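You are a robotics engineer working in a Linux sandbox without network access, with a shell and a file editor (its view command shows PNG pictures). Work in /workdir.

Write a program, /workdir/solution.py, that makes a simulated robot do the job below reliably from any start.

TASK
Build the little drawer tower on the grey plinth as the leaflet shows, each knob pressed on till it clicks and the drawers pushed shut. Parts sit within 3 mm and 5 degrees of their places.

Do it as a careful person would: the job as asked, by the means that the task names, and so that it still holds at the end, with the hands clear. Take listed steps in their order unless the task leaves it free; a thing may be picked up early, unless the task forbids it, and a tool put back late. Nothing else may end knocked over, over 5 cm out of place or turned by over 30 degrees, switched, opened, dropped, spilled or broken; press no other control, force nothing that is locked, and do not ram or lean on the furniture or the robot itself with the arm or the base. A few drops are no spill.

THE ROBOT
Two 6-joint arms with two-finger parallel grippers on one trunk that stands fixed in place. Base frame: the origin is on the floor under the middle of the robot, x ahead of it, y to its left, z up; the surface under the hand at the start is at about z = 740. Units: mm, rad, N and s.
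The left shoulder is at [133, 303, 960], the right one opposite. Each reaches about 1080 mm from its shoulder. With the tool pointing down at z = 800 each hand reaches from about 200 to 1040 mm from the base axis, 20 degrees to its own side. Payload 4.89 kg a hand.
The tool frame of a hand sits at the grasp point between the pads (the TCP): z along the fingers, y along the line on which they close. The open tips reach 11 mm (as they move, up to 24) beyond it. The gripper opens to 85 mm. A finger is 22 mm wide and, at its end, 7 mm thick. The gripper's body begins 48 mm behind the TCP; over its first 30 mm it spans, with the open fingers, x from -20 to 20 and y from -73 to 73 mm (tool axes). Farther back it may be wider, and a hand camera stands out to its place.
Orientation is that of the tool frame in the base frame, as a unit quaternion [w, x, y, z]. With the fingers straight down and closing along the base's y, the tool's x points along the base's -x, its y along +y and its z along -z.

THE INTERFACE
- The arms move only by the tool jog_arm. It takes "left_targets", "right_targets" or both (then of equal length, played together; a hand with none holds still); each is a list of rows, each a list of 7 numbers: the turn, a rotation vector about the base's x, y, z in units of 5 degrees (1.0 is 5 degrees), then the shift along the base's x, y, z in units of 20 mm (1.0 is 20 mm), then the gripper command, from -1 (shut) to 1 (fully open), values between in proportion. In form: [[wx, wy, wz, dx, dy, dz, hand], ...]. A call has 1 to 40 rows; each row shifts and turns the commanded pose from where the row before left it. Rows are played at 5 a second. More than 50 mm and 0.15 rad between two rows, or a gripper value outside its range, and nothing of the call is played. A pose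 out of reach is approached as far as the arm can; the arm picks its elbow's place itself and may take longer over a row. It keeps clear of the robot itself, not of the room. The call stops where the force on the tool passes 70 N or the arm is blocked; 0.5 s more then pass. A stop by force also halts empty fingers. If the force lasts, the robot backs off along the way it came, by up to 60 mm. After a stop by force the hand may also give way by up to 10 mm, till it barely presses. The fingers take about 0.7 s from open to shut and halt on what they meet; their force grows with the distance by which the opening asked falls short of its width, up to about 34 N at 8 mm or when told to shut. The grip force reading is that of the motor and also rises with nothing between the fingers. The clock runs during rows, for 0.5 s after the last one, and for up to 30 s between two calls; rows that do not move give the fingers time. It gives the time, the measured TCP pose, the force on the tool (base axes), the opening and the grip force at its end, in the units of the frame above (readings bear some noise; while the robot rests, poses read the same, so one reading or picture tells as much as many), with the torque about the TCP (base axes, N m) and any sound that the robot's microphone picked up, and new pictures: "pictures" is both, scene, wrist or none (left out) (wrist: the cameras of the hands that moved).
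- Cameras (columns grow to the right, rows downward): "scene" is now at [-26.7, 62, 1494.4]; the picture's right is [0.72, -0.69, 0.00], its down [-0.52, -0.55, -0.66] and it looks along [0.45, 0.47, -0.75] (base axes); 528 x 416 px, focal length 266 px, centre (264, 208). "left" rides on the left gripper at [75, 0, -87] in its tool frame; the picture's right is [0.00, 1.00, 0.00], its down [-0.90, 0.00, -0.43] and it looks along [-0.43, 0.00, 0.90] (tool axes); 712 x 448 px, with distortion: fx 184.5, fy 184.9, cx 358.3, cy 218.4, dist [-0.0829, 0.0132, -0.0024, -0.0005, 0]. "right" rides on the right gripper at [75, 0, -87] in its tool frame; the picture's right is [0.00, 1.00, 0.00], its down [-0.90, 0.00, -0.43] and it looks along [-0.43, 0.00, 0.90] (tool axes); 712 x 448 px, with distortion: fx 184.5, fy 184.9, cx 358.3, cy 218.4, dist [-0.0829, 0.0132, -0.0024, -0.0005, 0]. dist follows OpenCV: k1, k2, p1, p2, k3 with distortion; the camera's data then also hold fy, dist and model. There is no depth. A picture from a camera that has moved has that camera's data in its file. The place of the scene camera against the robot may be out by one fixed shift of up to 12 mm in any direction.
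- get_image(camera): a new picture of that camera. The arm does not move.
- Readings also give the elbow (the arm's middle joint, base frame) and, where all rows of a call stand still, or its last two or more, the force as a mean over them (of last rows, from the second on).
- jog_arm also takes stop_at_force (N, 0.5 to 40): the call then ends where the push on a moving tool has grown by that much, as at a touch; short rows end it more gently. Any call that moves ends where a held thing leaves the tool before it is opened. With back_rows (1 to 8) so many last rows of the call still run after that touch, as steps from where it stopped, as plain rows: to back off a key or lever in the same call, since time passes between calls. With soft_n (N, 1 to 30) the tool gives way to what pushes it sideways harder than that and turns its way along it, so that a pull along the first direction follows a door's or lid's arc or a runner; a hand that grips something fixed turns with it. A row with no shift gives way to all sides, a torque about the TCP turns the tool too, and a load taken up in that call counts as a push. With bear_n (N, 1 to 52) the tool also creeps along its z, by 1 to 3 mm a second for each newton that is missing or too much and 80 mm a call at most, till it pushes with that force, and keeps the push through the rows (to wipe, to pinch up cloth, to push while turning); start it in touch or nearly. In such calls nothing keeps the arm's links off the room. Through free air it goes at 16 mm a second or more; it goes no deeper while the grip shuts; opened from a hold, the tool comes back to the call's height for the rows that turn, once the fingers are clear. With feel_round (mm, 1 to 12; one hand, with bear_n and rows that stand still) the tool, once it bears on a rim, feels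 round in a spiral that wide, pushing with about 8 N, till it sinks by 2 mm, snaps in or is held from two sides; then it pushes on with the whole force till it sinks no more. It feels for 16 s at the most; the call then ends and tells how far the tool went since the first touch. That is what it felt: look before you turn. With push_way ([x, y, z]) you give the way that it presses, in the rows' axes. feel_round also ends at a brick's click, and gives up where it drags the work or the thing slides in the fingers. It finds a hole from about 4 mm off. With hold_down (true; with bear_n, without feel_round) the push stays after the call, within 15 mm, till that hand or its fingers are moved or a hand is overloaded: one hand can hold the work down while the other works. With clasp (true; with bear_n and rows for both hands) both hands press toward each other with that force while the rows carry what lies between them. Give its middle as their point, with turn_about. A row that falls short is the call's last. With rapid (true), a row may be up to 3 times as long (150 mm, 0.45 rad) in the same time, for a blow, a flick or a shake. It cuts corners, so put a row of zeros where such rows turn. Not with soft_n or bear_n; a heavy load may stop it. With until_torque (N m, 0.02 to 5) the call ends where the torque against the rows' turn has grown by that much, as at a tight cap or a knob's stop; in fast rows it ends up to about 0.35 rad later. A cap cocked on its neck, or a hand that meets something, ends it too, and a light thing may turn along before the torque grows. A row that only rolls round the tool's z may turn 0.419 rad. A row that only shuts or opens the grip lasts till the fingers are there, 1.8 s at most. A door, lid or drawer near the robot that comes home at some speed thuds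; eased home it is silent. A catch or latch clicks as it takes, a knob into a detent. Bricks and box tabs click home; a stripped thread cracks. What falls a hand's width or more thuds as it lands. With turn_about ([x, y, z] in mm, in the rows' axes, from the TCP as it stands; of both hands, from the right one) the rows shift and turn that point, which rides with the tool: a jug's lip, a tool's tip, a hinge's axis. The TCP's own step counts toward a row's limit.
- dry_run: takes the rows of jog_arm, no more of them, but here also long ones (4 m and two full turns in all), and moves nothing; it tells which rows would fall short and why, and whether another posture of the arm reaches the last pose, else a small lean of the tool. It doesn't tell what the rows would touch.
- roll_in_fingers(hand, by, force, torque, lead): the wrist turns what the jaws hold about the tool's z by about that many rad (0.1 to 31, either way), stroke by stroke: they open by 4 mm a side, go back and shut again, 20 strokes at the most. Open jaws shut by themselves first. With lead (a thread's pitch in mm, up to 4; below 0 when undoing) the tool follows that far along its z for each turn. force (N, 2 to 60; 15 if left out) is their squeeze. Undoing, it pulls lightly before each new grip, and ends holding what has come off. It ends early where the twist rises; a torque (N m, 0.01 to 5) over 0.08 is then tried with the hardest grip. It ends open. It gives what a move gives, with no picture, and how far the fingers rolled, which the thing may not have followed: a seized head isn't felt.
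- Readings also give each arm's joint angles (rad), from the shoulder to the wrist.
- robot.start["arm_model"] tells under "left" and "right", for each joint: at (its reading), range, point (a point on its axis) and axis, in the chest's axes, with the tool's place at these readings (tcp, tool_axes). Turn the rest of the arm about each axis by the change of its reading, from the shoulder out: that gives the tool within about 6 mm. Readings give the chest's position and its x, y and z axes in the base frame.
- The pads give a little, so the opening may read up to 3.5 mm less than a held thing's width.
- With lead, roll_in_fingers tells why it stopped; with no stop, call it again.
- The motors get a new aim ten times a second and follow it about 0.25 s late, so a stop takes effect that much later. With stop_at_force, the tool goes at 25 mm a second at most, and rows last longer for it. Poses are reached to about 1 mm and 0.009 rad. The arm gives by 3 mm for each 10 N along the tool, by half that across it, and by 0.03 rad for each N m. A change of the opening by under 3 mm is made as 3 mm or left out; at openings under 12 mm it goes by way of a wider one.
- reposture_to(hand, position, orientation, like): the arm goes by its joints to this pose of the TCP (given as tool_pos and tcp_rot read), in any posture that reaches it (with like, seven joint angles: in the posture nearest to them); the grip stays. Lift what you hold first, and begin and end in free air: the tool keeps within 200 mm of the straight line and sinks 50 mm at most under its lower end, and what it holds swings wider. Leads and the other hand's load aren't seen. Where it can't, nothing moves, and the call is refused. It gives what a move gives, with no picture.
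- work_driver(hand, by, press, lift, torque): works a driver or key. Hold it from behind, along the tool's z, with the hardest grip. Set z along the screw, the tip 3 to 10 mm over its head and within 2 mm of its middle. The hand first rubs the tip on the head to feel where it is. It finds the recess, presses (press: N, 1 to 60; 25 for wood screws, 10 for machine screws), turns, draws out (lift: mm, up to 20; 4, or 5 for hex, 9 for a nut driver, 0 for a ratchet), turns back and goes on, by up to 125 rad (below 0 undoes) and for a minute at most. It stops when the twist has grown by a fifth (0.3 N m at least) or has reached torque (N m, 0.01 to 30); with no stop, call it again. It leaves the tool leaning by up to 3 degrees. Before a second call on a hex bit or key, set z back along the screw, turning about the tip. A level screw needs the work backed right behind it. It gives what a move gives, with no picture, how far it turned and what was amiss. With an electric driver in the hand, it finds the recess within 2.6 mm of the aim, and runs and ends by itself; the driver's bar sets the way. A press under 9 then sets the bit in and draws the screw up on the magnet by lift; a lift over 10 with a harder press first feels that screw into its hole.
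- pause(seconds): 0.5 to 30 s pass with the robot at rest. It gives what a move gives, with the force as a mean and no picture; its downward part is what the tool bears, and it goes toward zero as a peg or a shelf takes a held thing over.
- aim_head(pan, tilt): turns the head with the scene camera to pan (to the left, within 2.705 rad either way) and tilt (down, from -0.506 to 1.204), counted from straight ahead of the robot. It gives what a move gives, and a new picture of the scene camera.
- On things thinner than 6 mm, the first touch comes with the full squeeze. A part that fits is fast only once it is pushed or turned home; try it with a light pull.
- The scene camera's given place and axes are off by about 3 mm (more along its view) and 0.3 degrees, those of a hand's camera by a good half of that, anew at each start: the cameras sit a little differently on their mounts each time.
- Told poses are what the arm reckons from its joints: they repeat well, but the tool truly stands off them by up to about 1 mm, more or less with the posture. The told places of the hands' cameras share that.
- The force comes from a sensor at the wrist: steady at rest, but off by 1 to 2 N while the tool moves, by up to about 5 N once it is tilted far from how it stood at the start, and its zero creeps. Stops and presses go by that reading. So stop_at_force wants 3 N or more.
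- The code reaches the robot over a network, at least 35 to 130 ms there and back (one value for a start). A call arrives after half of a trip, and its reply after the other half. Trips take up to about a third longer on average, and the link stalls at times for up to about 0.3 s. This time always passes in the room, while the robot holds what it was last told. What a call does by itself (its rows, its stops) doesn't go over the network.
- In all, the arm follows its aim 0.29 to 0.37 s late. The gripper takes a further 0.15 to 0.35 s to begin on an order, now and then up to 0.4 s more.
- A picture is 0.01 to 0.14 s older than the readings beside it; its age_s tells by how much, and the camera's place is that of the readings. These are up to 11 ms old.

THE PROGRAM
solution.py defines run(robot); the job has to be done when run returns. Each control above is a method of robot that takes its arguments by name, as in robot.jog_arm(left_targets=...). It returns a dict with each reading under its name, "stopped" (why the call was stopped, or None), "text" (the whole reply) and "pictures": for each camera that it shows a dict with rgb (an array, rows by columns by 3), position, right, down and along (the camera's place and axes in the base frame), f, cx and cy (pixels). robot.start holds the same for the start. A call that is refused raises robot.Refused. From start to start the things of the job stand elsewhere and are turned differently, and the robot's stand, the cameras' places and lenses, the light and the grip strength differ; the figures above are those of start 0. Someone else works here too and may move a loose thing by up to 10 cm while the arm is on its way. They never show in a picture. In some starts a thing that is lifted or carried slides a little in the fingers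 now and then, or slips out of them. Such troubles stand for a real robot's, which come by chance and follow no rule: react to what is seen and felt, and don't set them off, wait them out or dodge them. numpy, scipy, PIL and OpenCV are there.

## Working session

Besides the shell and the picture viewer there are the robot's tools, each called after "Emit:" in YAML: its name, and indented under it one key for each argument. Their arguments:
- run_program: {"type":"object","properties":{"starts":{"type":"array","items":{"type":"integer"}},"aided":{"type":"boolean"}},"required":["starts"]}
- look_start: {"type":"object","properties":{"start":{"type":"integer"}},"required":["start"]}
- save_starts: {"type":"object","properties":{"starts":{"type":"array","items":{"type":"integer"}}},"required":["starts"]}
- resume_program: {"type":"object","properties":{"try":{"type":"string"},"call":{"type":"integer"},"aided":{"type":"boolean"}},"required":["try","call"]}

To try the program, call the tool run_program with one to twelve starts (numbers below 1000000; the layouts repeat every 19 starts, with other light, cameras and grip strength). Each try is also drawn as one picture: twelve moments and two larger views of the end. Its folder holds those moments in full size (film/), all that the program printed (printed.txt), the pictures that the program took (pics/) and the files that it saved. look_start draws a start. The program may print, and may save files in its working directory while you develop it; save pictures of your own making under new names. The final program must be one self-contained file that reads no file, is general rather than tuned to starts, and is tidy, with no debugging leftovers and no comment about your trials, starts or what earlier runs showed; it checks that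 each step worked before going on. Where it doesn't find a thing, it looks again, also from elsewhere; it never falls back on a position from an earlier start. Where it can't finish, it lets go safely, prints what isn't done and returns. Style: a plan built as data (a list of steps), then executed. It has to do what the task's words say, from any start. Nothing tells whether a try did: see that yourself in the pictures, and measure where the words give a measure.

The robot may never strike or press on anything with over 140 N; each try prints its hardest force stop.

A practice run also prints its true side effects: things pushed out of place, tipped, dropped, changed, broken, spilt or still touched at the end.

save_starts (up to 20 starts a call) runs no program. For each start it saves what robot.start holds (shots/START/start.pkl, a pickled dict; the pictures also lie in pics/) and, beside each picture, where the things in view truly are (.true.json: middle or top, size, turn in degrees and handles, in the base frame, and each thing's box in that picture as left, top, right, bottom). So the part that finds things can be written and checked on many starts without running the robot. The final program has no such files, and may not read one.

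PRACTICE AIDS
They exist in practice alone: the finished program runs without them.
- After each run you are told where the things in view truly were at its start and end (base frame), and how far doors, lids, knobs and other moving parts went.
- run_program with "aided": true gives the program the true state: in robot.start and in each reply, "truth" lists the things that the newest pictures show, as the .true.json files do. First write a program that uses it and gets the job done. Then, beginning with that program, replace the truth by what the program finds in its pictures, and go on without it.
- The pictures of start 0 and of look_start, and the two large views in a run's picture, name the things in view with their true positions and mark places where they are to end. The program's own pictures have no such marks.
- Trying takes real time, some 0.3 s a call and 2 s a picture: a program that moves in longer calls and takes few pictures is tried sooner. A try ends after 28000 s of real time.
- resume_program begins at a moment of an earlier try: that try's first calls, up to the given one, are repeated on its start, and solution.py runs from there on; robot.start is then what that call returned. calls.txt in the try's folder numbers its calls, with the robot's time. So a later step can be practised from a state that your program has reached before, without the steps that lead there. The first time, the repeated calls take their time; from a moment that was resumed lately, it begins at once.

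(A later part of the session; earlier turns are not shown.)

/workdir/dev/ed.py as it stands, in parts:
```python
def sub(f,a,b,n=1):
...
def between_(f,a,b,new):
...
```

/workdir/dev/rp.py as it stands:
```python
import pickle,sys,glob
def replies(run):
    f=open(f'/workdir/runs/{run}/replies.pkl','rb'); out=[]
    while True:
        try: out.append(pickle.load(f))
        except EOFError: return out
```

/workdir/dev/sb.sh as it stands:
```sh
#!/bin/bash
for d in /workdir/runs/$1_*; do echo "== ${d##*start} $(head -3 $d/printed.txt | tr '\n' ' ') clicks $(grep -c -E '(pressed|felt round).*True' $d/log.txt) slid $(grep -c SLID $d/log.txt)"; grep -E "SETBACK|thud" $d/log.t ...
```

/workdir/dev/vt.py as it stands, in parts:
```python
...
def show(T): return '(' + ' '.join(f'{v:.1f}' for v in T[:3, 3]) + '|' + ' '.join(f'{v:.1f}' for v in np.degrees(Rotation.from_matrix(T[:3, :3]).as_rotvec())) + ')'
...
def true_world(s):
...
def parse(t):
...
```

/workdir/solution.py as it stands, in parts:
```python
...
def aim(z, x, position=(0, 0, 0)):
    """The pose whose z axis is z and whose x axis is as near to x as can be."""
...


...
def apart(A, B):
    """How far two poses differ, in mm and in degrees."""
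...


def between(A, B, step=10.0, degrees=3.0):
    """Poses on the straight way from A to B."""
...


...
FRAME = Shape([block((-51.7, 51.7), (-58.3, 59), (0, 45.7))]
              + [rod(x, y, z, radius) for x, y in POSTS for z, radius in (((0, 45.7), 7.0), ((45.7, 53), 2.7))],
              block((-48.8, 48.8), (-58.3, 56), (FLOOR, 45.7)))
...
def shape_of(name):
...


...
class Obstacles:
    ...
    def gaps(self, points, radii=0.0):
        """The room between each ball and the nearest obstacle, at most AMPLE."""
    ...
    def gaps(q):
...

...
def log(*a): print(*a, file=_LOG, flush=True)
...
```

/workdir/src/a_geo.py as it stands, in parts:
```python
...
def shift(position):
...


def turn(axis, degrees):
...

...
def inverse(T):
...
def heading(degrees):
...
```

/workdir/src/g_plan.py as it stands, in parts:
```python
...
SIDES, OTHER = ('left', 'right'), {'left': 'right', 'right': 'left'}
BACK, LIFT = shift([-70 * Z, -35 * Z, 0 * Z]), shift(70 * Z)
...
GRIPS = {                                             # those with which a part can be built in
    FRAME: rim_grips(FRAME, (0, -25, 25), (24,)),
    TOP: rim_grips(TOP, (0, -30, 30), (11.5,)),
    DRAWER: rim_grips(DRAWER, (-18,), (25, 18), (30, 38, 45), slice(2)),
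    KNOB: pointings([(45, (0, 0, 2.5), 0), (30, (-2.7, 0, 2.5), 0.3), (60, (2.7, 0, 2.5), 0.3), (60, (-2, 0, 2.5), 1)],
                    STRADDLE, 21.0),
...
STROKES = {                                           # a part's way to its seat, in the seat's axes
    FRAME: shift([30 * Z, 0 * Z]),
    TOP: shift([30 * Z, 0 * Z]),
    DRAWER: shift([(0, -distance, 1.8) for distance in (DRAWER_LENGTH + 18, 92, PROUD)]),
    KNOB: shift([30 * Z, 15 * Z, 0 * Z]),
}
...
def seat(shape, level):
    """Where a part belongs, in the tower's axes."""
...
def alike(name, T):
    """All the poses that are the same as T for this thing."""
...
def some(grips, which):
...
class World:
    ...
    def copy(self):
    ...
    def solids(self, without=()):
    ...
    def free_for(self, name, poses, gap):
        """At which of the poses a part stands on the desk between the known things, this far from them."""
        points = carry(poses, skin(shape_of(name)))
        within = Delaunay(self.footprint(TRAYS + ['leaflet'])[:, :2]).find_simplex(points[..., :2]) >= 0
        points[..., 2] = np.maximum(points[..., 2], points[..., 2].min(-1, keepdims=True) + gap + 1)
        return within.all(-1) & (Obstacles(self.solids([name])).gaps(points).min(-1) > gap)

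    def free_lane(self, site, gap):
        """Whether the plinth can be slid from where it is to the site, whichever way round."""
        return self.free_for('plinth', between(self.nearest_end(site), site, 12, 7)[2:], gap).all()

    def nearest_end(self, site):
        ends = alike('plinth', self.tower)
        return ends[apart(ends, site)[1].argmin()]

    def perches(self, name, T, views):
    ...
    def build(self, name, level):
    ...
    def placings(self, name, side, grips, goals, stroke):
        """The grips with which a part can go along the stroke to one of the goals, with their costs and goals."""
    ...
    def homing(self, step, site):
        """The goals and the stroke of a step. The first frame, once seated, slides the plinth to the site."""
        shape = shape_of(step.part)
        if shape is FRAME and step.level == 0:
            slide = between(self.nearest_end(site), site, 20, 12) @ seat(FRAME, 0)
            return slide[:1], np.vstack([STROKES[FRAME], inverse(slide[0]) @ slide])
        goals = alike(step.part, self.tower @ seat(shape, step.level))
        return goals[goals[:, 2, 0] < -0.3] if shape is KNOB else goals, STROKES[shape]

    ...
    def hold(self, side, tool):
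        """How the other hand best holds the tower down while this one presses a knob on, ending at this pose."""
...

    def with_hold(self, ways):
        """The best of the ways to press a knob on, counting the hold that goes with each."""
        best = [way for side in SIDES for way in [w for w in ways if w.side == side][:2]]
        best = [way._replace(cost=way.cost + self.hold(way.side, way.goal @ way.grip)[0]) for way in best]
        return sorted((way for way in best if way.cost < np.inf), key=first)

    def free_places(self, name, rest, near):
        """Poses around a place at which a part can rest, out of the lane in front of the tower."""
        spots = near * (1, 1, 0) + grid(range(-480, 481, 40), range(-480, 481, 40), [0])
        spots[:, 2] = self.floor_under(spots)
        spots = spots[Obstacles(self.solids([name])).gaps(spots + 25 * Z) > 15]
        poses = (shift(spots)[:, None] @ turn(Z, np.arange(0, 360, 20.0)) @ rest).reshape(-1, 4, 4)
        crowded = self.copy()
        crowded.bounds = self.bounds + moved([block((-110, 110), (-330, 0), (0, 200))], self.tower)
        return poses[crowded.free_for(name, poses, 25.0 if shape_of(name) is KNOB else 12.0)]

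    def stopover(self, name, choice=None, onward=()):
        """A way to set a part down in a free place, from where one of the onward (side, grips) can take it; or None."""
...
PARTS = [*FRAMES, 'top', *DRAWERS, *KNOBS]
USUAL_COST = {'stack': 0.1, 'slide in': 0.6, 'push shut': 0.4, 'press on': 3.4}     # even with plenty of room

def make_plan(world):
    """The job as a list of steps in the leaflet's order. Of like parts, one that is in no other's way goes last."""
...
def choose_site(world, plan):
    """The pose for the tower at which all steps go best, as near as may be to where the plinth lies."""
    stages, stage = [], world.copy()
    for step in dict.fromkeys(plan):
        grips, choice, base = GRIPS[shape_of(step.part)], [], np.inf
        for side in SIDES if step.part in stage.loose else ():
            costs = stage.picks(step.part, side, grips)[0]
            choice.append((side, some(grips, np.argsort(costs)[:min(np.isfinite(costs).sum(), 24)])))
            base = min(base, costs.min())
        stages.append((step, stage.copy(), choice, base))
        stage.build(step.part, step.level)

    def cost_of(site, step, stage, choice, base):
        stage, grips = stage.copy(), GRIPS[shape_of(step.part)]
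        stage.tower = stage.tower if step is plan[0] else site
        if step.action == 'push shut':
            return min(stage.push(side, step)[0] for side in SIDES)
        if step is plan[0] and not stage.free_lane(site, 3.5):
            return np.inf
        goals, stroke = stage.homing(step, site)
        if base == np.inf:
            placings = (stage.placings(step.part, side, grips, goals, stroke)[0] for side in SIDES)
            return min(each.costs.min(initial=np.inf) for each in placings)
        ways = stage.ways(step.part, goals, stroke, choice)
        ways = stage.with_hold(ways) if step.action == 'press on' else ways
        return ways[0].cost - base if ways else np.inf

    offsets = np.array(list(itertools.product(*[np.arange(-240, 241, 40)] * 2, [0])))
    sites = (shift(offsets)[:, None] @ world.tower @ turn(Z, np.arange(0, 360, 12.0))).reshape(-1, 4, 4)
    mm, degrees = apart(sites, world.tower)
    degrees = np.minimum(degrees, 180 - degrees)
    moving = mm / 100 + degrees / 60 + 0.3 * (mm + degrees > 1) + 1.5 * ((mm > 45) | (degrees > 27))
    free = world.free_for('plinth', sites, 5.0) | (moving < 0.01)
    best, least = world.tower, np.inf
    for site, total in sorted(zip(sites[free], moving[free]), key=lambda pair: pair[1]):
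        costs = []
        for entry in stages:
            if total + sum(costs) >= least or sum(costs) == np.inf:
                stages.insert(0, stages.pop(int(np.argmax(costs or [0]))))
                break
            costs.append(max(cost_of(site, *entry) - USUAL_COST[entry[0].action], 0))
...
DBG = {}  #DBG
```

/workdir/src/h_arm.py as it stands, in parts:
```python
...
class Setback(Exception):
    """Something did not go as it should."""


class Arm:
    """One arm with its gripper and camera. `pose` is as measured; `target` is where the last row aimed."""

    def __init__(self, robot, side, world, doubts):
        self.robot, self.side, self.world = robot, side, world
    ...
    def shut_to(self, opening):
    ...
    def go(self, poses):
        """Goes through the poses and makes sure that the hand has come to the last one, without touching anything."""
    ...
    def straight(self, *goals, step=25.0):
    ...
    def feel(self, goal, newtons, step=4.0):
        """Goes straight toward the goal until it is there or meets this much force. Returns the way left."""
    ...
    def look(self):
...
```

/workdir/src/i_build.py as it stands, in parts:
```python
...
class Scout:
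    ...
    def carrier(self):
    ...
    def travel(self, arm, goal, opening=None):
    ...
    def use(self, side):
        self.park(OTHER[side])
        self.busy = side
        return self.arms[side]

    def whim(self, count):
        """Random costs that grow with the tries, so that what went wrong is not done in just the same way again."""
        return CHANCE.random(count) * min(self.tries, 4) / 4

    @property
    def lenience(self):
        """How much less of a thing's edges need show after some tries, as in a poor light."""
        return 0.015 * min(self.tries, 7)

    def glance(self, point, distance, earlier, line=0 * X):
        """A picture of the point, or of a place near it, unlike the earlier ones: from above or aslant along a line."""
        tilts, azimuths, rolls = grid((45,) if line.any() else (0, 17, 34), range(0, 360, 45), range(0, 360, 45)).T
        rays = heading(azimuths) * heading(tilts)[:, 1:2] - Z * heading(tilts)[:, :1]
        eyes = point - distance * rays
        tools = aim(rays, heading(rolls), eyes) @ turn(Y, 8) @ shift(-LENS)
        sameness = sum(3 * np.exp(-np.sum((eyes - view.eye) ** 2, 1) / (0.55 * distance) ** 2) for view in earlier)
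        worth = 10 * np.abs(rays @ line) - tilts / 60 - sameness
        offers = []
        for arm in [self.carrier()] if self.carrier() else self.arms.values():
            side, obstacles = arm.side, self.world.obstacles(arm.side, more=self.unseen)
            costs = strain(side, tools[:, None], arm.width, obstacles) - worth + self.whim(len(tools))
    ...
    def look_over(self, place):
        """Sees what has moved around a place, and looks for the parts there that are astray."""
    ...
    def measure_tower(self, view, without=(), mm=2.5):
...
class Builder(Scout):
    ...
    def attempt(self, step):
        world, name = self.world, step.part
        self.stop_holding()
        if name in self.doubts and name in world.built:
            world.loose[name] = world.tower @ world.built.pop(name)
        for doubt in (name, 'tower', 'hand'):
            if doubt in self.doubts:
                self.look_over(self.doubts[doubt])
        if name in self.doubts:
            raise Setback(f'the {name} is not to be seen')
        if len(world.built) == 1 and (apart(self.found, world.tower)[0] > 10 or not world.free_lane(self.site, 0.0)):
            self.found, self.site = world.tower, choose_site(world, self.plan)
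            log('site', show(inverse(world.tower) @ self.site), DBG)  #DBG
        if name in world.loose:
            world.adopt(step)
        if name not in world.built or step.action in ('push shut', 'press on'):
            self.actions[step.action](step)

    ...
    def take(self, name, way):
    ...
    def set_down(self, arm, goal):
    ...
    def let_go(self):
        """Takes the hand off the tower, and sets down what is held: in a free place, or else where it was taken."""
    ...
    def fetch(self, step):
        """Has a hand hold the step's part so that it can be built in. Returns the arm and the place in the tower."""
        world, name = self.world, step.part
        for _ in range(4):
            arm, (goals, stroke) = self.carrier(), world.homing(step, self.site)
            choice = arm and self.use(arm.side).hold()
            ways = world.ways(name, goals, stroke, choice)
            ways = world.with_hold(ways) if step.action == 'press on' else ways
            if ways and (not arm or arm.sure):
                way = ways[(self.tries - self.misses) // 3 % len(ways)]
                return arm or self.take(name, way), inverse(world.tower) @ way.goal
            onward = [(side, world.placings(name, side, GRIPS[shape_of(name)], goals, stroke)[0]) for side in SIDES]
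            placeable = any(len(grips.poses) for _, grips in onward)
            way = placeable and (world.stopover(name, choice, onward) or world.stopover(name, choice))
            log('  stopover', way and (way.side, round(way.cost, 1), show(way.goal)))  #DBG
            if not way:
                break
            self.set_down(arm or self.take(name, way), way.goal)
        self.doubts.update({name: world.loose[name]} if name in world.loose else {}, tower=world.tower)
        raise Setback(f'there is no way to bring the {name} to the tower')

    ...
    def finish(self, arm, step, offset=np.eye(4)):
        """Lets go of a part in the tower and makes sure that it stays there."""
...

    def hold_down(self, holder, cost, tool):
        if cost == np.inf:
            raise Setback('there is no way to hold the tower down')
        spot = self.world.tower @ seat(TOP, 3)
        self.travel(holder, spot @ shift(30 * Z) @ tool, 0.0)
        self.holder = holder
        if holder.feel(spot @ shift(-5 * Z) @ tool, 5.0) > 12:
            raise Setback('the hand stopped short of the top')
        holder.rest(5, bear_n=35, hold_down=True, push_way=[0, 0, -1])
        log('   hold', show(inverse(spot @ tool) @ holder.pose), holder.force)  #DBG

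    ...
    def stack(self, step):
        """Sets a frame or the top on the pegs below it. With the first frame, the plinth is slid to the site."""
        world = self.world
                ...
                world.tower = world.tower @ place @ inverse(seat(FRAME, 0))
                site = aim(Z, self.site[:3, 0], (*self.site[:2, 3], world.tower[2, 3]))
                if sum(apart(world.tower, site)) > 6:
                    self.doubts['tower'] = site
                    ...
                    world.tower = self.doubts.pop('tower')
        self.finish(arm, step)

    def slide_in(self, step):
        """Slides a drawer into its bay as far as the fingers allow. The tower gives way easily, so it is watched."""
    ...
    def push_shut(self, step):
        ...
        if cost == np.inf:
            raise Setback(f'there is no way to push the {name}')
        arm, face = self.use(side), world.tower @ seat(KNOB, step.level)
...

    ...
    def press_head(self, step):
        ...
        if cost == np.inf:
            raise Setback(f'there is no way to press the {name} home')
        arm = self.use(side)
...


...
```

```bash
cd /workdir; cat src/e_finding.py
```

```text
# ---------------------------------------------------------------- finding the things

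Kind = namedtuple('Kind', 'shape likeness period doubtful rests lookalikes')


def resting(shape, R):
    """The shape turned like this and set on the origin."""
    corners = carry(R, np.vstack([carry(s.pose, grid(*np.outer(s.half, (-1, 1)))) for s in shape.solids]))
    return shift(-np.append(carry(R, shape.middle[None])[0, :2], corners[:, 2].min())) @ R


def kind(shape, likeness, period, doubtful, rests=(np.eye(4),), lookalikes=()):
    """period: the turn about its z after which it is the same; rests: how it can lie, the usual way first."""
    return Kind(shape, likeness, period, doubtful, [resting(shape, R) for R in rests], lookalikes)


BOX_RESTS = [turn(X, 0), turn(X, -90), turn(Y, 90), turn(Y, -90), turn(X, 180)]
KINDS = {
    'frame tray': kind(tray(310, 310), grey, 90, 0.3),
    'drawer tray': kind(tray(220, 270), grey, 180, 0.3),
    'leaflet': kind(LEAFLET, grey, 360, 0.55),
    'plinth': kind(PLINTH, grey, 180, 0.48, lookalikes=(90,)),
    'frame': kind(FRAME, grey, 360, 0.47, BOX_RESTS, (90, 180, 270)),
    'top': kind(TOP, grey, 180, 0.45, BOX_RESTS[::2], (90,)),
    'knob': kind(KNOB, grey, 0, 0.45, turn(Y, [0, 70, 90, 180])),
    'drawer': kind(DRAWER, colourful, 360, 0.48, [BOX_RESTS[1], BOX_RESTS[0], *BOX_RESTS[2:]]),
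}
OVERTURNED, REVERSED = shift(DRAWER_HEIGHT * Z) @ turn(Y, 180), shift(DRAWER_LENGTH * Y) @ turn(Z, 180)   # of a drawer
HUES = {'pink drawer': 348, 'teal drawer': 167, 'purple drawer': 288}


@functools.cache
def kind_of(name):
    return next(sort for word, sort in KINDS.items() if word in name)


def shape_of(name):
    return kind_of(name).shape


def neighbours(shape, T, things):
    """Those of the things (shape, pose) that stand near enough to hide some of this one."""
    reach = shape.half.max() + 120
    return [(other, where) for other, where in things if other.half.max() < 100 or other is LEAFLET
            if np.linalg.norm(centre_of(other, where) - centre_of(shape, T)) < other.half.max() + reach]


def overlap(shape, T, other, where):
    """Whether two things would be in one another; what lies on a tray or in the top is not."""
    if other.half[2] < 6 < shape.half[2] and shape is not PLINTH or shape.half[2] < 6 < other.half[2]:
        return False
    local = carry(inverse(where) @ T, shape.middle + 0.7 * shape.half * grid(*[np.linspace(-1, 1, 5)] * 3))
    if other is LEAFLET:
        return np.any(local[:, 2] < 1.7 * (local[:, 1] + 96), where=np.all(np.abs(local[:, :2]) < (210, 96), 1))
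    within = np.all(np.abs(local - other.middle) < other.half, 1)
    return np.any(within & ~inside(other.hollow, local) if other is TOP and shape is not TOP else within)


def best_views(shape, T, views, others, count=4):
    """The views that show most of the shape, near ones first."""
    def worth(view):
        points = carry(T, shape.corners)
        return view.in_sight(points, others).sum() / np.linalg.norm(points.mean(0) - view.eye) ** 2
    return sorted(views, key=worth, reverse=True)[:count]


def hollowness(T, views, others):
    """Above zero where the pictures show a drawer open as at this pose: by its inner corners and by uneven shade."""
    votes, mouth = 0.0, grid(range(-43, 44, 8), range(5, 108, 8), [DRAWER_HEIGHT])
    for view in views:
        facing = unit(view.eye - centre_of(DRAWER, T)) @ T[:3, 2]
        points, along, shows, inner = view.edges(DRAWER, T, others)
        spots = mouth[view.in_sight(carry(T, mouth), others)]
        if facing > 0.12 and inner.any():
            _, places, strength, weight = steps_near(view, points[inner], along[inner], shows[inner], True, T[:3, 3],
                                                     np.zeros((6, 6)))
            votes += min(facing, 0.4) * (np.max(strength * np.exp(-0.5 * (places / 1.2) ** 2), -1) - 0.48) @ weight
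        if facing > 0.12 and len(spots) > len(mouth) / 4:
            shade = np.log(view.sample(view.project(carry(T, spots)), view.hsv)[:, 2] + 8)
            uneven = np.abs(shade - spots @ np.linalg.lstsq(spots, shade, rcond=None)[0]).mean()
            votes += 0.3 * len(spots) / len(mouth) * math.log(np.clip(uneven / 0.075, 0.5, 2))
    return votes


def lying(T):
    """Whether a drawer at this pose does not stand on its back, so that its two ends can be mistaken."""
    return T[2, 1] > -0.7


def studdedness(T, views, others):
    """Above zero where the pictures show a stud on a drawer that lies at this pose; below, where its place is plain."""
    spots = carry(T, grid(range(-3, 4), (-6, -4, -2), range(18, 24)) + np.outer((0, -9, 9), X)[:, None])
    votes = 0.0
    for view in views:
        shown = spots[:, view.in_sight(spots[1:], [(DRAWER, T), *others]).all(0)]
        if shown.size > 0.3 * spots.size:
            stud, left, right = np.log(view.sample(view.project(shown), view.smooth) + 20)
            relief = np.percentile(np.sqrt(np.maximum(np.mean((stud - left) * (stud - right), -1), 0)), 90)
            votes += (min(relief, 0.15) - 0.06) * (300 / np.linalg.norm(view.eye - T[:3, 3])) ** 2
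    return votes


def inspect(sort, guess, views, things, lean=1.5):
    """Fits a thing near a rough guess that may lean by so many degrees. Returns a score up to 1, and the pose."""
    shape = sort.shape
    others = neighbours(shape, guess, things)
    views = best_views(shape, guess, views, others)
    loose = np.clip(shape.half.max() / 12, 2.5, 8)
    rise, swing = max(2.5, shape.half.max() * math.radians(lean)), max(3, lean, 110 / shape.half.max())
    T = fit(shape, guess, views, (loose, loose, rise), (lean, lean, swing), others, rounds=3 + (lean > 2)).pose
    support, seen = judge(shape, T, views, others)
    enough = min(shape.half.max() / 3, 15)
    return support * seen / (seen + enough) * min(1.0, coverage(shape, T, views, sort.likeness, others) / 0.8), T


def right_way_round(sort, T, views, things):
    """The pose, or that of its lookalikes which the pictures bear out best."""
    shape = sort.shape
    if shape is DRAWER:
        others = neighbours(shape, T, things)
        T = max(T, T @ OVERTURNED, key=lambda each: hollowness(each, views, others))
        return max(T, T @ REVERSED, key=lambda each: studdedness(each, views, others)) if lying(T) else T
    if not sort.lookalikes or T[2, 2] < 0.9:
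        return T
    return max((inspect(sort, T @ turn(Z, angle), views, things) for angle in (0, *sort.lookalikes)), key=first)[1]


def lies_of(sort, mess):
    """How a thing may lie, with the headings to try: as usual (mess 0), on any side (1), or leaning as well (2)."""
    rests = sort.rests[:None if mess else 1]
    if mess > 1 and sort.shape is not KNOB:
        rests = rests + [resting(sort.shape, turn(axis, angle) @ R)
                         for R in rests for axis in (X, Y) for angle in (-30, -15, 15, 30, 45)]
    step = np.clip(330 // sort.shape.half.max(), 3, 30)
    return [(R, np.arange(0, sort.period or 1 if abs(R[2, 2]) > 0.999 else 360, step)) for R in rests]


def by_colour(found, names, views, things):
    """The same finds, the drawers among them named by their hues. The light shifts these, but keeps their order."""
    drawers, hues = [name for name in found if name in HUES], []
    for name in drawers:
        others = things + [(shape_of(other), T) for other, T in found.items() if other != name]
        colours = colours_on(DRAWER, found[name], views, neighbours(DRAWER, found[name], others))
        hues.append(bearing((colourful(colours) * colours[:, 1]) @ heading(colours[:, 0])))
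    best = min(itertools.permutations([name for name in names if name in HUES], len(drawers)),
               key=lambda order: sum(angle_between(hue, HUES[name]) ** 2 for hue, name in zip(hues, order)))
    if drawers: log('   hues', best, np.round(hues))  #DBG
    return {dict(zip(drawers, best)).get(name, name): T for name, T in found.items()}


def candidates(sort, count, views, centre, radius, things, mess):
    """Rough poses at which a kind of thing may lie, clear of the known things."""
    solid = [(shape, T) for shape, T in things if 6 < shape.half[2] < 100 and sort.shape.half[2] > 6]
    guesses = likely_places(sort.shape, lies_of(sort, mess), sort.likeness, views, centre, radius, 2 * count, solid)
    return [T for T in guesses if not any(overlap(sort.shape, T, *thing) for thing in things)][:count]


def recognise(names, views, centre, radius, things, mess=0, hints=(), lenience=0.0):
    """Poses of the named things around a centre, among known things (shape, pose). Those not seen are left out.

    hints are pairs of a name and a pose that is worth trying for it. The usual way to lie is preferred.
    Lenience does not go for knobs: the corner of a tray looks too much like one.
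    """
    offers = []
    for sort in KINDS.values():
        number = sum(kind_of(name) is sort for name in names)
        if number:
            guesses = [T for name, T in hints if kind_of(name) is sort]
            for level in {0, mess}:
                guesses += candidates(sort, 6 + 6 * number + 6 * level, views, centre, radius, things, level)
            tried = sorted((inspect(sort, T, views, things) for T in guesses), key=first, reverse=True)
            if mess:
                tried += [inspect(sort, T, views, things, 7) for _, T in tried[:4 * mess + 2 * number]]
            usual = sort.rests[0][2, :3]
            offers += [(score, T, sort, score + 0.05 * (T[2, :3] @ usual > 0.9)) for score, T in tried]
    found = {}
    for score, T, sort, _ in sorted(offers, key=lambda offer: -offer[3]):
        free = [name for name in names if kind_of(name) is sort and name not in found]
        rivals = [thing for thing in things if thing[0] is sort.shape] + [(shape_of(n), at) for n, at in found.items()]
        needed = sort.doubtful - lenience * (sort.shape is not KNOB)
        if free and score > needed and not any(overlap(sort.shape, T, *each) for each in rivals):
            found[free[0]] = T
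            log('   found', free[0], round(score, 2), centre_of(sort.shape, T).round(), T[2, :3].round(2))  #DBG
    found = by_colour(found, names, views, things)
    return {name: right_way_round(kind_of(name), T, views,
                                  things + [(shape_of(n), at) for n, at in found.items() if n != name])
            for name, T in found.items()}


def find_tower(stack, guess, views, things):
    """The pose of what has been built, up to a hand's width from the guess; the guess itself if nothing shows."""
    sort = Kind(stack, lambda hsv: np.ones_like(hsv[..., 0]), 360, 0.36, [], (90,) * (len(stack.parts) == 1))
    score, T = inspect(sort, guess, views, things)
    lies = [(np.eye(4), bearing(guess[:3, 0]) + np.arange(-45, 46, 5))]
    guesses = likely_places(stack, lies, sort.likeness, views, guess[:3, 3], 130, 6)
    better, elsewhere = max((inspect(sort, each, views, things) for each in guesses), key=first, default=(0, T))
    log('   find tower', round(score, 2), round(better, 2), show(inverse(guess) @ T), show(inverse(guess) @ elsewhere))  #DBG
    if better > max(score, sort.doubtful) + 0.05:
        return right_way_round(sort, elsewhere, views, things)
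    return T if score > sort.doubtful else guess
```

```bash
cd /workdir; for r in 029 030 033 034 038; do for d in runs/${r}_*; do grep -H -m2 "SETBACK.*not where it was" $d/log.txt | sed 's#runs/##;s#/log.txt:SETBACK##'; done; done; dev/sb.sh 038 | cut -c1-200 | grep -v "no way to bring" | head -50
```

```text
029_start203 97 the top is not where it was
029_start207 34 the frame 1 is not where it was
030_start208 95 the top is not where it was
030_start208 154 the tower is not where it was
030_start212 289 the tower is not where it was
030_start213 69 the frame 2 is not where it was
033_start221 281 the tower is not where it was
034_start229 244 the knob 3 is not where it was
034_start231 73 the frame 2 is not where it was
034_start231 383 the knob 3 is not where it was
038_start233 225 the tower is not where it was
038_start233 1368 the knob 3 is not where it was
038_start234 53 the frame 2 is not where it was
038_start238 87 the top is not where it was
== 232  clicks 3 slid 2
  1 the fingers did not get hold of the frame 3
  1 the tower is not where it was
  1 the fingers did not get hold of the knob 2
  3 the knob 3 is not where it was
== 234  clicks 3 slid 4
  1 the frame 2 is not where it was
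== 235  clicks 3 slid 4
== 236  clicks 3 slid 8
  2 the top did not go into its place
  3 the pink drawer did not go into its place
  1 the purple drawer did not go into its place
== 237  clicks 3 slid 4
  1 the fingers did not get hold of the top
== 238  clicks 3 slid 3
  1 the top is not where it was
  1 the teal drawer did not go into its place
  4 the pink drawer did not go into its place
== 239  clicks 3 slid 0
```

```bash
cd /workdir; cat src/b_shapes.py | head -120; cat dev/mk.py; cat dev/dbg.py | head -80
```

```text
# ---------------------------------------------------------------- shapes

Solid = namedtuple('Solid', 'pose half radius')       # a prism along its z with rounded corners
ALONG = {'x': np.array([Y, Z, X]).T, 'y': np.array([Z, X, Y]).T, 'z': np.eye(3)}


def block(x, y, z, radius=0.0, along='z'):
    low, high = np.sort([x, y, z]).T
    return Solid(pose(ALONG[along], (low + high) / 2), ALONG[along].T @ (high - low) / 2, radius)


def rod(x, y, z, radius):
    return block((x - radius, x + radius), (y - radius, y + radius), z, radius)


def moved(solids, T):
    return [s._replace(pose=T @ s.pose) for s in solids]


def centre_of(shape, T):
    return carry(T, shape.middle[None])[..., 0, :]


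def outline(solid, piece):
    """A solid's edges in short pieces: points, the normals of the two faces that meet there, and the rounding."""
    (a, b, c), r = solid.half, solid.radius
    spots = (np.arange(5) + 0.5) / 5
    pieces = []

    def line(start, end, n1, n2, rounding):
        length = np.linalg.norm(end - start)
        count = round(length / piece + 0.2)
        for s in (np.arange(count)[:, None] + spots) / max(count, 1):
            pieces.append(np.broadcast_arrays(start + s[:, None] * (end - start), n1, n2, rounding))

    for quarter in range(4):
        u, v = heading(90 * quarter), heading(90 * quarter + 90)
        corner = (u + v) * (a - r, b - r, 0)
        line(corner - c * Z, corner + c * Z, u, v, r)
        for end in (-Z, Z):
            rim = corner + r * u + c * end
            line(rim, rim - 2 * v * (corner @ v), u, end, 0.0)
            count = round(r / 5.5 + 0.1)
            for s in (np.arange(count)[:, None] + spots) / max(count, 1):
                out = heading(90 * (quarter + s))
                pieces.append(np.broadcast_arrays(corner + r * out + c * end, out, end, 0.0))
    points, n1, n2, rounding = np.moveaxis(np.reshape(pieces, (-1, 4, 5, 3)), 1, 0)
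    R = solid.pose[:3, :3]
    return carry(solid.pose, points), n1 @ R.T, n2 @ R.T, rounding[..., :1]


def inside(solid, points):
    beyond = np.abs((points - solid.pose[:3, 3]) @ solid.pose[:3, :3]) - solid.half
    return (beyond[..., 2] < 0) & (np.linalg.norm(np.maximum(beyond[..., :2] + solid.radius, 0), axis=-1)
                                   <= solid.radius)


class Shape:
    """A union of solids, the first of them less a hollow, with the edges that a camera can see on it."""

    def __init__(self, solids, hollow=None, piece=14.0):
        self.solids, self.hollow = solids, hollow
        prisms = solids + [hollow] * bool(hollow)
        slabs = np.array([X, Y, Z, unit(X + Y), unit(X - Y)])
        self.normals = np.array([slabs @ s.pose[:3, :3].T for s in prisms])
        self.middles = np.einsum('mkj,mj->mk', self.normals, [s.pose[:3, 3] for s in prisms])
        self.reach = np.array([np.abs(slabs) @ s.half - [0, 0, 0, 0.42 * s.radius, 0.42 * s.radius] for s in prisms])
        corners = np.array(list(itertools.product((-1, 1), repeat=3)))
        points = np.vstack([carry(s.pose, corners * s.half) for s in solids])
        self.middle, self.half = (points.max(0) + points.min(0)) / 2, np.ptp(points, axis=0) / 2
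        self.corners = self.middle + corners * self.half
        outlines = [outline(s, piece) for s in solids]
        if hollow:
            outlines.append(outline(hollow, piece))
        points, n1, n2, rounding = map(np.concatenate, zip(*outlines))
        signs = np.array([(1, 1), (1, -1), (-1, 1), (-1, -1)])
        filled = np.array([self.holds(points + 0.3 * (a * n1 + b * n2)).mean(1) > 0.5 for a, b in signs]).T
        rounded, count = rounding[:, 0, 0] > 0, filled.sum(1)
        self.groove = (count == 3) & ~rounded
        outward = np.where(self.groove[:, None], signs[filled.argmin(1)], -signs[filled.argmax(1)])
        outward[rounded] = 1
        under, over = (self.holds(points + (rounding + d) * unit(n1 + n2)).mean(1) > 0.5 for d in (-0.4, 0.4))
        keep = np.where(rounded, under & ~over, count % 2 == 1)
        self.edges = [e[keep] for e in (points, n1 * outward[:, None, :1], n2 * outward[:, None, 1:], rounding)]
        self.groove = self.groove[keep]

    def holds(self, points):
        within = [inside(s, points) for s in self.solids]
        if self.hollow:
            within[0] &= ~inside(self.hollow, points)
        return np.any(within, 0)

    def hides(self, eye, points, margin=-0.15):
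        """Whether the shape lies between the eye and the points (all in the shape's axes)."""
        normals, reach = self.normals.reshape(-1, 3).T, self.reach + margin
        if self.hollow:
            reach[-1] = self.reach[-1] + abs(margin)
        rate = ((points - eye) @ normals).astype(np.float32)
        rate[rate == 0] = 1e-6
        middle = (self.middles.ravel() - eye @ normals).astype(np.float32) / rate
        half = reach.ravel().astype(np.float32) / np.abs(rate)
        split = points.shape[:-1] + reach.shape
        enter = np.maximum((middle - half).reshape(split).max(-1), 0)
        leave = np.minimum((middle + half).reshape(split).min(-1), 1)
        hit = enter < leave
        if self.hollow:
            hit[..., 0] &= (enter[..., -1] > enter[..., 0]) | (leave[..., -1] < leave[..., 0])
        return hit[..., :len(self.solids)].any(-1)

    def seen_from(self, eye):
        """The edges as they show from the eye: points, directions, outward normals, and which of them show."""
        points, n1, n2, rounding = self.edges
        view = unit(eye - points)
        f1, f2 = np.sum(n1 * view, -1, keepdims=True), np.sum(n2 * view, -1, keepdims=True)
        skyline = f1 * f2 < 0
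        out = unit(np.where(skyline & (rounding > 0), np.abs(f2) * n1 + np.abs(f1) * n2, n1 + n2))
        points = points + rounding * out
        shows = (skyline & ~self.groove[:, None, None] | (f1 > 0) & (f2 > 0) & (rounding <= 2.5))[..., 0]
        shows[shows] = ~self.hides(eye, (points + (0.3 + 0.09 * rounding) * out)[shows])
import glob,sys,re
src=''.join(open(f).read() for f in sorted(glob.glob('/workdir/src/*.py')))
if 'final' in sys.argv: src=''.join(l for l in src.splitlines(True) if '#DBG' not in l)
else: src+=open('/workdir/dev/dbg.py').read()
if 'drop' in sys.argv: src+=open('/workdir/dev/drop.py').read()
if 'flip' in sys.argv: src+=open('/workdir/dev/flip.py').read()
if 'soft' in sys.argv:   # development only: press too lightly in the grip, so that press_head has to finish
    for a,b in [("arm.feel(goal @ shift(-9 * Z) @ arm.grip, 18.0, 1.5)","arm.feel(goal @ shift(-9 * Z) @ arm.grip, 4.0, 1.0)"),
                ("            if not world.clicked:\n                arm.rest(5, bear_n=22","            if False:\n                arm.rest(5, bear_n=22"),
                ("            if not world.clicked:\n                pressed = arm.target","            if False:\n                pressed = arm.target")]:
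        assert src.count(a)==1,a
        src=src.replace(a,b)
open('/workdir/solution.py','w').write(src); compile(src,'s','exec'); print(len(src.splitlines()),'lines')


# ---- development only
import pickle as _pickle, time as _time
_TRUTH, _CALLS = {}, []
_LOG = open('log.txt', 'w')
def log(*a): print(*a, file=_LOG, flush=True)
def call_no(): return _CALLS[0].n
def show(T):
    return '(' + ' '.join(f'{v:.1f}' for v in T[:3, 3]) + '|' + ' '.join(f'{v:.1f}' for v in np.degrees(Rotation.from_matrix(T[:3, :3]).as_rotvec())) + ')'
def true_error(name, T):
    key = {'plinth': 'grey plinth', 'top': 'tower top'}.get(name, 'tower frame' if name.startswith('frame ') and 'tray' not in name else 'drawer knob' if 'knob' in name else name)
    ts = [t for t in _TRUTH.get('now', []) if t['name'].endswith(key)]
    if not ts: return ''
    c = centre_of(kind_of(name).shape, T)
    t = min(ts, key=lambda t: np.linalg.norm(c - t['centre']))
    return f"[true off {np.round(c - t['centre'], 1)} yaw {(bearing(T[:3, 0]) - t.get('yaw', 0) + 180) % 360 - 180:.1f}]"
class _Recorder:
    def __init__(self, robot):
        self.robot, self.start, self.Refused, self.n = robot, robot.start, robot.Refused, 0
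        self.file = open('replies.pkl', 'wb'); self.keep('start', {}, robot.start)
    def keep(self, name, kw, reply):
        _pickle.dump((name, kw, dict(reply)), self.file); self.file.flush()
        if reply.get('truth'):
            new = reply['truth']; names = {t['name'] for t in new}
            _TRUTH['now'] = new + [t for t in _TRUTH.get('now', []) if t['name'] not in names or 'knob' in t['name'] or 'frame' in t['name']][:60]
    def __getattr__(self, name):
        def call(**kw):
            reply = getattr(self.robot, name)(**kw); self.n += 1; self.keep(name, kw, reply)
            extra = [l for l in reply['text'].split('\n') if not l.startswith(('clock', 'left_', 'right_', 'chest', 'head pan', 'left joints', 'right joints', 'left picture', 'right picture', 'stopped in'))] if name != 'get_image' else []
            if extra or reply.get('stopped'): log(f'      #{self.n}', (reply.get('stopped') or '').replace('the force on the tool changed by as much as was asked; the commanded pose now lies on the row', 'force')[:150 if 'as was asked' not in (reply.get('stopped') or '') else 40], '|', ' / '.join(extra)[:250])
            return reply
        return call
_run = run
def run(robot):
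    t = _time.process_time(); r = _Recorder(robot); _CALLS.append(r)
    try: _run(r)
    finally: log('calls', r.n, 'cpu', round(_time.process_time() - t))
```

```bash
cd /workdir; cat dev/ed.py; cat > dev/t64.py <<'E'
from vt import *
out={}
for s in range(int(sys.argv[1]),19,2):
    w=true_world(s); plan=make_plan(w); t=time.process_time(); site=choose_site(w,plan)
    print(s,show(inverse(w.tower)@site),round(float(DBG['least']),1),round(time.process_time()-t,1),flush=True)
E
cd dev; (OMP_NUM_THREADS=1 python t64.py 0 > /tmp/a0.txt & OMP_NUM_THREADS=1 python t64.py 1 > /tmp/a1.txt; wait); sort -n /tmp/a0.txt /tmp/a1.txt > /tmp/before.txt; cat /tmp/before.txt
```

```text
def sub(f,a,b,n=1):
    f='/workdir/'+f; s=open(f).read(); assert a in s,(f,a); open(f,'w').write(s.replace(a,b) if n==0 else s.replace(a,b,n))
def between_(f,a,b,new):
    f='/workdir/'+f; s=open(f).read(); i=s.index(a); j=s.index(b,i) if b else len(s); open(f,'w').write(s[:i]+new+s[j:])
0 (-21.2 -33.9 0.0|0.0 0.0 -12.0) 4.5 45.7
1 (-30.2 -26.2 0.0|-0.0 -0.0 -156.0) 2.2 15.8
2 (0.0 0.0 0.0|0.0 0.0 -12.0) 1.3 6.2
3 (0.0 0.0 0.0|0.0 0.0 -24.0) 2.3 5.5
4 (-35.0 -19.4 0.0|0.0 0.0 156.0) 2.7 13.1
5 (-100.3 -77.1 0.0|-0.0 -0.0 -132.0) 6.4 52.0
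6 (-39.8 4.2 0.0|0.0 0.0 -24.0) 1.8 5.3
7 (-31.1 25.2 0.0|-0.0 -0.0 -156.0) 2.5 7.6
8 (0.0 0.0 0.0|0.0 0.0 108.0) 4.2 12.1
9 (29.7 26.8 0.0|0.0 0.0 24.0) 4.8 43.7
10 (0.0 0.0 0.0|0.0 0.0 0.0) 1.1 5.8
11 (0.0 0.0 0.0|0.0 0.0 72.0) 3.6 9.4
12 (0.0 0.0 0.0|0.0 0.0 -12.0) 1.1 5.8
13 (0.0 0.0 0.0|0.0 0.0 156.0) 1.6 5.9
14 (0.0 0.0 0.0|-0.0 -0.0 -168.0) 1.7 8.1
15 (0.0 0.0 0.0|0.0 0.0 0.0) 1.6 8.7
16 (-175.3 35.9 0.0|0.0 0.0 180.0) 5.4 54.4
17 (-15.0 37.1 0.0|0.0 0.0 24.0) 1.9 10.6
18 (0.0 0.0 0.0|0.0 0.0 0.0) 0.9 5.7
```

```bash
cd /workdir/dev; cat > e1.py <<'E'
from ed import *
g='src/g_plan.py'
sub(g,'''        return within.all(-1) & (Obstacles(self.solids([name])).gaps(points).min(-1) > gap)
''','''        others = self.solids(self.built if name in self.built else [name])
        return within.all(-1) & (Obstacles(others).gaps(points).min(-1) > gap)
''')
sub(g,'''        """Whether the plinth can be slid from where it is to the site, whichever way round."""
''','''        """Whether the plinth can be slid from where it is to the site."""
''')
sub(g,'''    def nearest_end(self, site):
        ends = alike('plinth', self.tower)
        return ends[apart(ends, site)[1].argmin()]
''','''    @property
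    def bare(self):
        """Whether nothing stands on the plinth, so that either end of it may become the front."""
        return len(self.built) == 1

    def nearest_end(self, site):
        ends = alike('plinth', self.tower)[:1 + self.bare]
        return ends[apart(ends, site)[1].argmin()]
''')
sub(g,'''        if shape is FRAME and step.level == 0:
            slide = between(self.nearest_end(site), site, 20, 12) @ seat(FRAME, 0)
            return slide[:1], np.vstack([STROKES[FRAME], inverse(slide[0]) @ slide])
''','''        if step.action == 'move by' or shape is FRAME and step.level == 0:
            slide = between(self.nearest_end(site), site, 20, 12) @ seat(shape, step.level)
            return slide[:1], np.vstack([STROKES[shape], inverse(slide[0]) @ slide])
''')
between_(g,'    def with_hold(self','    def free_places','''    def with_hold(self, ways):
        """The best of the ways to press a knob on, counting the hold that goes with each."""
        best = []
        for side in SIDES:
            held = (w._replace(cost=w.cost + self.hold(side, w.goal @ w.grip)[0]) for w in ways if w.side == side)
            best += itertools.islice((way for way in held if way.cost < np.inf), 2)
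        return sorted(best, key=first)

    def onward(self, step, goals, stroke):
        """For each side, the grips with which a step's part can be built in, wherever it is taken from."""
        for side in SIDES:
            grips, ends = self.placings(step.part, side, GRIPS[shape_of(step.part)], goals, stroke)
            holds = [self.hold(side, tool)[0] if step.action == 'press on' else 0 for tool in ends @ grips.poses]
            yield side, some(grips._replace(costs=grips.costs + holds), np.isfinite(holds))

''')
sub(g,"USUAL_COST = {'stack': 0.1, 'slide in': 0.6, 'push shut': 0.4, 'press on': 3.4}     # even with plenty of room",
      "USUAL_COST = {'stack': 0.1, 'move by': 0.1, 'slide in': 0.6, 'push shut': 0.4, 'press on': 3.4}     # with ample room")
sub(g,'''    """The pose for the tower at which all steps go best, as near as may be to where the plinth lies."""
''','''    """The pose for the tower at which all steps go best, as near as may be to where it is. The first step moves it."""
''')
sub(g,"for side in SIDES if step.part in stage.loose else ():","for side in SIDES if step.part in stage.loose and world.bare else ():")
sub(g,"        stage, grips = stage.copy(), GRIPS[shape_of(step.part)]\n","        stage = stage.copy()\n")
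sub(g,'''            placings = (stage.placings(step.part, side, grips, goals, stroke)[0] for side in SIDES)
            return min(each.costs.min(initial=np.inf) for each in placings)
''','''            return min(grips.costs.min(initial=np.inf) for _, grips in stage.onward(step, goals, stroke))
''')
sub(g,'''    degrees = np.minimum(degrees, 180 - degrees)
    moving = mm / 100 + degrees / 60 + 0.3 * (mm + degrees > 1) + 1.5 * ((mm > 45) | (degrees > 27))
''','''    degrees, effort = (np.minimum(degrees, 180 - degrees), 0.3) if world.bare else (degrees, 4.0)
    moving = mm / 100 + degrees / 60 + effort * (mm + degrees > 1) + 1.5 * ((mm > 45) | (degrees > 27))
''')
h='src/h_arm.py'
sub(h,'''    """Something did not go as it should."""

''','''    """Something did not go as it should."""


class Impasse(Setback):
    """There is no way to do a step with the things where they stand."""

''')
b='src/i_build.py'
for w in ('bring the','hold the tower','push the','press the'):
    s=open('/workdir/'+b).read(); import re
    s,n=re.subn(r"raise Setback\((f?'there is no way to %s)"%w,r"raise Impasse(\1",s); assert n==1,w
    open('/workdir/'+b,'w').write(s)
sub(b,'''        if len(world.built) == 1 and (apart''','''        if self.tries and isinstance(self.trouble, Impasse) and not world.bare:
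            self.move_tower()
        if world.bare and (apart''')
between_(b,'        for _ in range(4):\n            arm, (goals','        self.doubts.update({name: world.loose[name]} if','''        for stopovers in range(4):
            arm, (goals, stroke) = self.carrier(), world.homing(step, self.site)
            choice = arm and self.use(arm.side).hold()
            ways = world.ways(name, goals, stroke, choice)
            ways = world.with_hold(ways) if step.action == 'press on' else ways
            if ways and (not arm or arm.sure):
                way = ways[(self.tries - self.misses) // 3 % len(ways)]
                return arm or self.take(name, way), inverse(world.tower) @ way.goal
            onward = list(world.onward(step, goals, stroke))
            if not any(len(grips.poses) for _, grips in onward):
                break
            way = world.stopover(name, choice, onward) or stopovers == 0 and world.stopover(name, choice)
            log('  stopover', way and (way.side, round(way.cost, 1), show(way.goal)))  #DBG
            if not way:
                break
            self.set_down(arm or self.take(name, way), way.goal)
''')
sub(b,'''    def hold_down(self, holder''','''    def slide(self, arm):
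        """Slides the tower over the desk to the site, with a hand that grips its uppermost part."""
        world = self.world
        site = aim(Z, self.site[:3, 0], (*self.site[:2, 3], world.tower[2, 3]))
        if sum(apart(world.tower, site)) > 6:
            self.doubts['tower'] = site
            arm.go(between(world.tower, site, 6, 2)[1:] @ inverse(world.tower) @ arm.target)
            world.tower = self.doubts.pop('tower')

    def move_tower(self):
        """Takes a tower that has been shifted to where work cannot go on to a better site."""
        world = self.world
        self.let_go()
        step = [s for s in self.plan if s.action == 'stack' and s.part in world.built][-1]._replace(action='move by')
        remaining = [s for s in self.plan if s.part not in world.built or s.action == 'push shut']
        self.site = choose_site(world, [step, *remaining])
        log('site', show(inverse(world.tower) @ self.site), DBG)  #DBG
        ways = world.ways(step.part, *world.homing(step, self.site))
        if sum(apart(world.tower, self.site)) < 6 or not ways:
            return
        way = ways[self.tries // 3 % len(ways)]
        arm = self.use(way.side)
        self.travel(arm, way.goal @ way.grip @ BACK[0], way.grips.opening)
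        self.measure_tower(arm.look())
        goal = world.tower @ world.built[step.part] @ way.grip
        arm.straight(goal @ BACK[0], goal @ BACK[1])
        try:
            if arm.feel(goal, 4.0, 5.0) < 3:
                arm.shut_to(0.0)
                log('   width', arm.width, 'at', show(inverse(goal) @ arm.pose), show(way.grip))  #DBG
                self.slide(arm)
                log('   slid', arm.width, arm.force)  #DBG
        finally:
            arm.shut_to(way.grips.opening)
            arm.straight(arm.target @ BACK[0], step=15.0)
        self.look_over(world.tower)

    def hold_down(self, holder''')
between_(b,'                site = aim(Z, self.site[:3, 0], (*self.site[:2, 3], world.tower[2, 3]))\n                if sum','        self.finish(arm, step)\n\n    def slide_in','                self.slide(arm)\n')
E
python e1.py; cd ..; python dev/mk.py; awk 'length>120' solution.py | grep -v '#DBG' | head -3; cd dev;  (OMP_NUM_THREADS=1 python t64.py 0 > /tmp/a0.txt & OMP_NUM_THREADS=1 python t64.py 1 > /tmp/a1.txt; wait); sort -n /tmp/a0.txt /tmp/a1.txt > /tmp/after.txt; paste /tmp/before.txt /tmp/after.txt | awk -F'\t' '{printf "%-60s %s\n",$1,$2}'
```

```text
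2261 lines
    return '(' + ' '.join(f'{v:.1f}' for v in T[:3, 3]) + '|' + ' '.join(f'{v:.1f}' for v in np.degrees(Rotation.from_matrix(T[:3, :3]).as_rotvec())) + ')'
    key = {'plinth': 'grey plinth', 'top': 'tower top'}.get(name, 'tower frame' if name.startswith('frame ') and 'tray' not in name else 'drawer knob' if 'knob' in name else name)
    return f"[true off {np.round(c - t['centre'], 1)} yaw {(bearing(T[:3, 0]) - t.get('yaw', 0) + 180) % 360 - 180:.1f}]"
0 (-21.2 -33.9 0.0|0.0 0.0 -12.0) 4.5 45.7                   0 (-21.2 -33.9 0.0|0.0 0.0 -12.0) 4.5 51.1
1 (-30.2 -26.2 0.0|-0.0 -0.0 -156.0) 2.2 15.8                1 (-30.2 -26.2 0.0|-0.0 -0.0 -156.0) 2.2 16.7
2 (0.0 0.0 0.0|0.0 0.0 -12.0) 1.3 6.2                        2 (0.0 0.0 0.0|0.0 0.0 -12.0) 1.3 6.2
3 (0.0 0.0 0.0|0.0 0.0 -24.0) 2.3 5.5                        3 (0.0 0.0 0.0|0.0 0.0 -24.0) 2.3 5.6
4 (-35.0 -19.4 0.0|0.0 0.0 156.0) 2.7 13.1                   4 (-35.0 -19.4 0.0|0.0 0.0 156.0) 2.7 13.4
5 (-100.3 -77.1 0.0|-0.0 -0.0 -132.0) 6.4 52.0               5 (-100.3 -77.1 0.0|-0.0 -0.0 -132.0) 6.4 54.5
6 (-39.8 4.2 0.0|0.0 0.0 -24.0) 1.8 5.3                      6 (-39.8 4.2 0.0|0.0 0.0 -24.0) 1.8 5.3
7 (-31.1 25.2 0.0|-0.0 -0.0 -156.0) 2.5 7.6                  7 (-31.1 25.2 0.0|-0.0 -0.0 -156.0) 2.5 8.0
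8 (0.0 0.0 0.0|0.0 0.0 108.0) 4.2 12.1                       8 (0.0 0.0 0.0|0.0 0.0 108.0) 4.2 11.9
9 (29.7 26.8 0.0|0.0 0.0 24.0) 4.8 43.7                      9 (29.7 26.8 0.0|0.0 0.0 24.0) 4.8 46.8
10 (0.0 0.0 0.0|0.0 0.0 0.0) 1.1 5.8                         10 (0.0 0.0 0.0|0.0 0.0 0.0) 1.1 5.7
11 (0.0 0.0 0.0|0.0 0.0 72.0) 3.6 9.4                        11 (0.0 0.0 0.0|0.0 0.0 72.0) 3.6 10.8
12 (0.0 0.0 0.0|0.0 0.0 -12.0) 1.1 5.8                       12 (0.0 0.0 0.0|0.0 0.0 -12.0) 1.1 5.5
13 (0.0 0.0 0.0|0.0 0.0 156.0) 1.6 5.9                       13 (0.0 0.0 0.0|0.0 0.0 156.0) 1.6 6.6
14 (0.0 0.0 0.0|-0.0 -0.0 -168.0) 1.7 8.1                    14 (0.0 0.0 0.0|-0.0 -0.0 -168.0) 1.7 8.2
15 (0.0 0.0 0.0|0.0 0.0 0.0) 1.6 8.7                         15 (0.0 0.0 0.0|0.0 0.0 0.0) 1.6 8.5
16 (-175.3 35.9 0.0|0.0 0.0 180.0) 5.4 54.4                  16 (-175.3 35.9 0.0|0.0 0.0 180.0) 5.4 61.0
17 (-15.0 37.1 0.0|0.0 0.0 24.0) 1.9 10.6                    17 (-15.0 37.1 0.0|0.0 0.0 24.0) 1.9 11.6
18 (0.0 0.0 0.0|0.0 0.0 0.0) 0.9 5.7                         18 (0.0 0.0 0.0|0.0 0.0 0.0) 0.9 5.6
```

```bash
cd /workdir/dev; cat > t65.py <<'E'
from vt import *
rng=np.random.default_rng(int(sys.argv[1]))
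sites={int(l.split()[0]):parse(l[l.index('('):l.index(')')+1]) for l in open('/tmp/after.txt')}
for s in range(int(sys.argv[1]),19,2):
  for rep in range(3):
    w=true_world(s); plan=make_plan(w); w.tower=w.tower@sites[s]
    n=[2,4,10][rep]
    for st in plan[:n]: w.build(st.part,st.level)
    for k in range(50):
        T=shift(heading(rng.uniform(0,360))*rng.uniform(60,100))@w.tower@turn(Z,rng.uniform(-20,20))
        if w.free_for('plinth',T[None],1.0)[0]: break
    else: print(s,'no room'); continue
    w.tower=T
    step=[x for x in plan if x.action=='stack' and x.part in w.built][-1]._replace(action='move by')
    rem=[x for x in plan if x.part not in w.built or x.action=='push shut']
    t=time.process_time(); site=choose_site(w,[step,*rem])
    print(s,n,show(inverse(w.tower)@site),round(float(DBG['least']),1),[p for p in DBG['parts'] if p[1]>9],round(time.process_time()-t,1),flush=True)
E
(OMP_NUM_THREADS=1 nohup python t65.py 0 > /tmp/b0.txt 2>&1 &) ; (OMP_NUM_THREADS=1 nohup python t65.py 1 > /tmp/b1.txt 2>&1 &)
```

```text
(no output)
```

Emit:
run_program:
  starts: [233]

```text
start 233: the program ran to its end; ended at 4007 s after 1158 calls; force stops 0; side effects: none; picture: runs/039_start233/film.png
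truly, at the start (base frame, mm): grey plinth middle [443.0, 584.0, 748.0], turned 124.0 degrees; tower frame middle [369.0, 778.0, 770.0], turned -92.0 degrees; little pink drawer middle [447.0, 385.0, 803.0], turned -88.0 degrees; tower frame middle [374.0, 930.0, 770.0], turned -92.0 degrees; little teal drawer middle [532.0, 387.0, 803.0], turned -88.0 degrees; tower frame middle [521.0, 774.0, 770.0], turned -92.0 degrees; little purple drawer middle [362.0, 382.0, 803.0], turned -88.0 degrees; tower top middle [526.0, 926.0, 757.0], turned -92.0 degrees; drawer knob middle [380.0, 278.0, 752.0], turned 92.0 degrees; drawer knob middle [474.0, 291.0, 752.0], turned -63.0 degrees; drawer knob middle [539.0, 248.0, 753.0], turned 156.0 degrees; drawer tray middle [448.0, 345.0, 745.0], turned -88.0 degrees; frame tray middle [447.0, 852.0, 745.0], turned -92.0 degrees
truly, at the end (base frame, mm): tower frame middle [543.0, 578.0, 823.0], turned 14.0 degrees; little pink drawer middle [544.0, 575.0, 774.0], turned 14.0 degrees; tower frame middle [543.0, 579.0, 869.0], turned 14.0 degrees; little teal drawer middle [587.0, 431.0, 768.0], turned -9.0 degrees; tower frame middle [543.0, 578.0, 777.0], turned 14.0 degrees; little purple drawer middle [617.0, 306.0, 760.0], turned 7.0 degrees; tower top middle [544.0, 579.0, 902.0], turned -166.0 degrees; drawer knob middle [559.0, 514.0, 775.0], turned 10.0 degrees; drawer knob middle [521.0, 517.0, 810.0], turned 42.0 degrees
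Not done: press on the knob 2, as the knob 2 is not to be seen.
Not done: press on the knob 3, as the knob 3 is not to be seen.
Not done: push shut the teal drawer, as there is no way to push the teal drawer.
```

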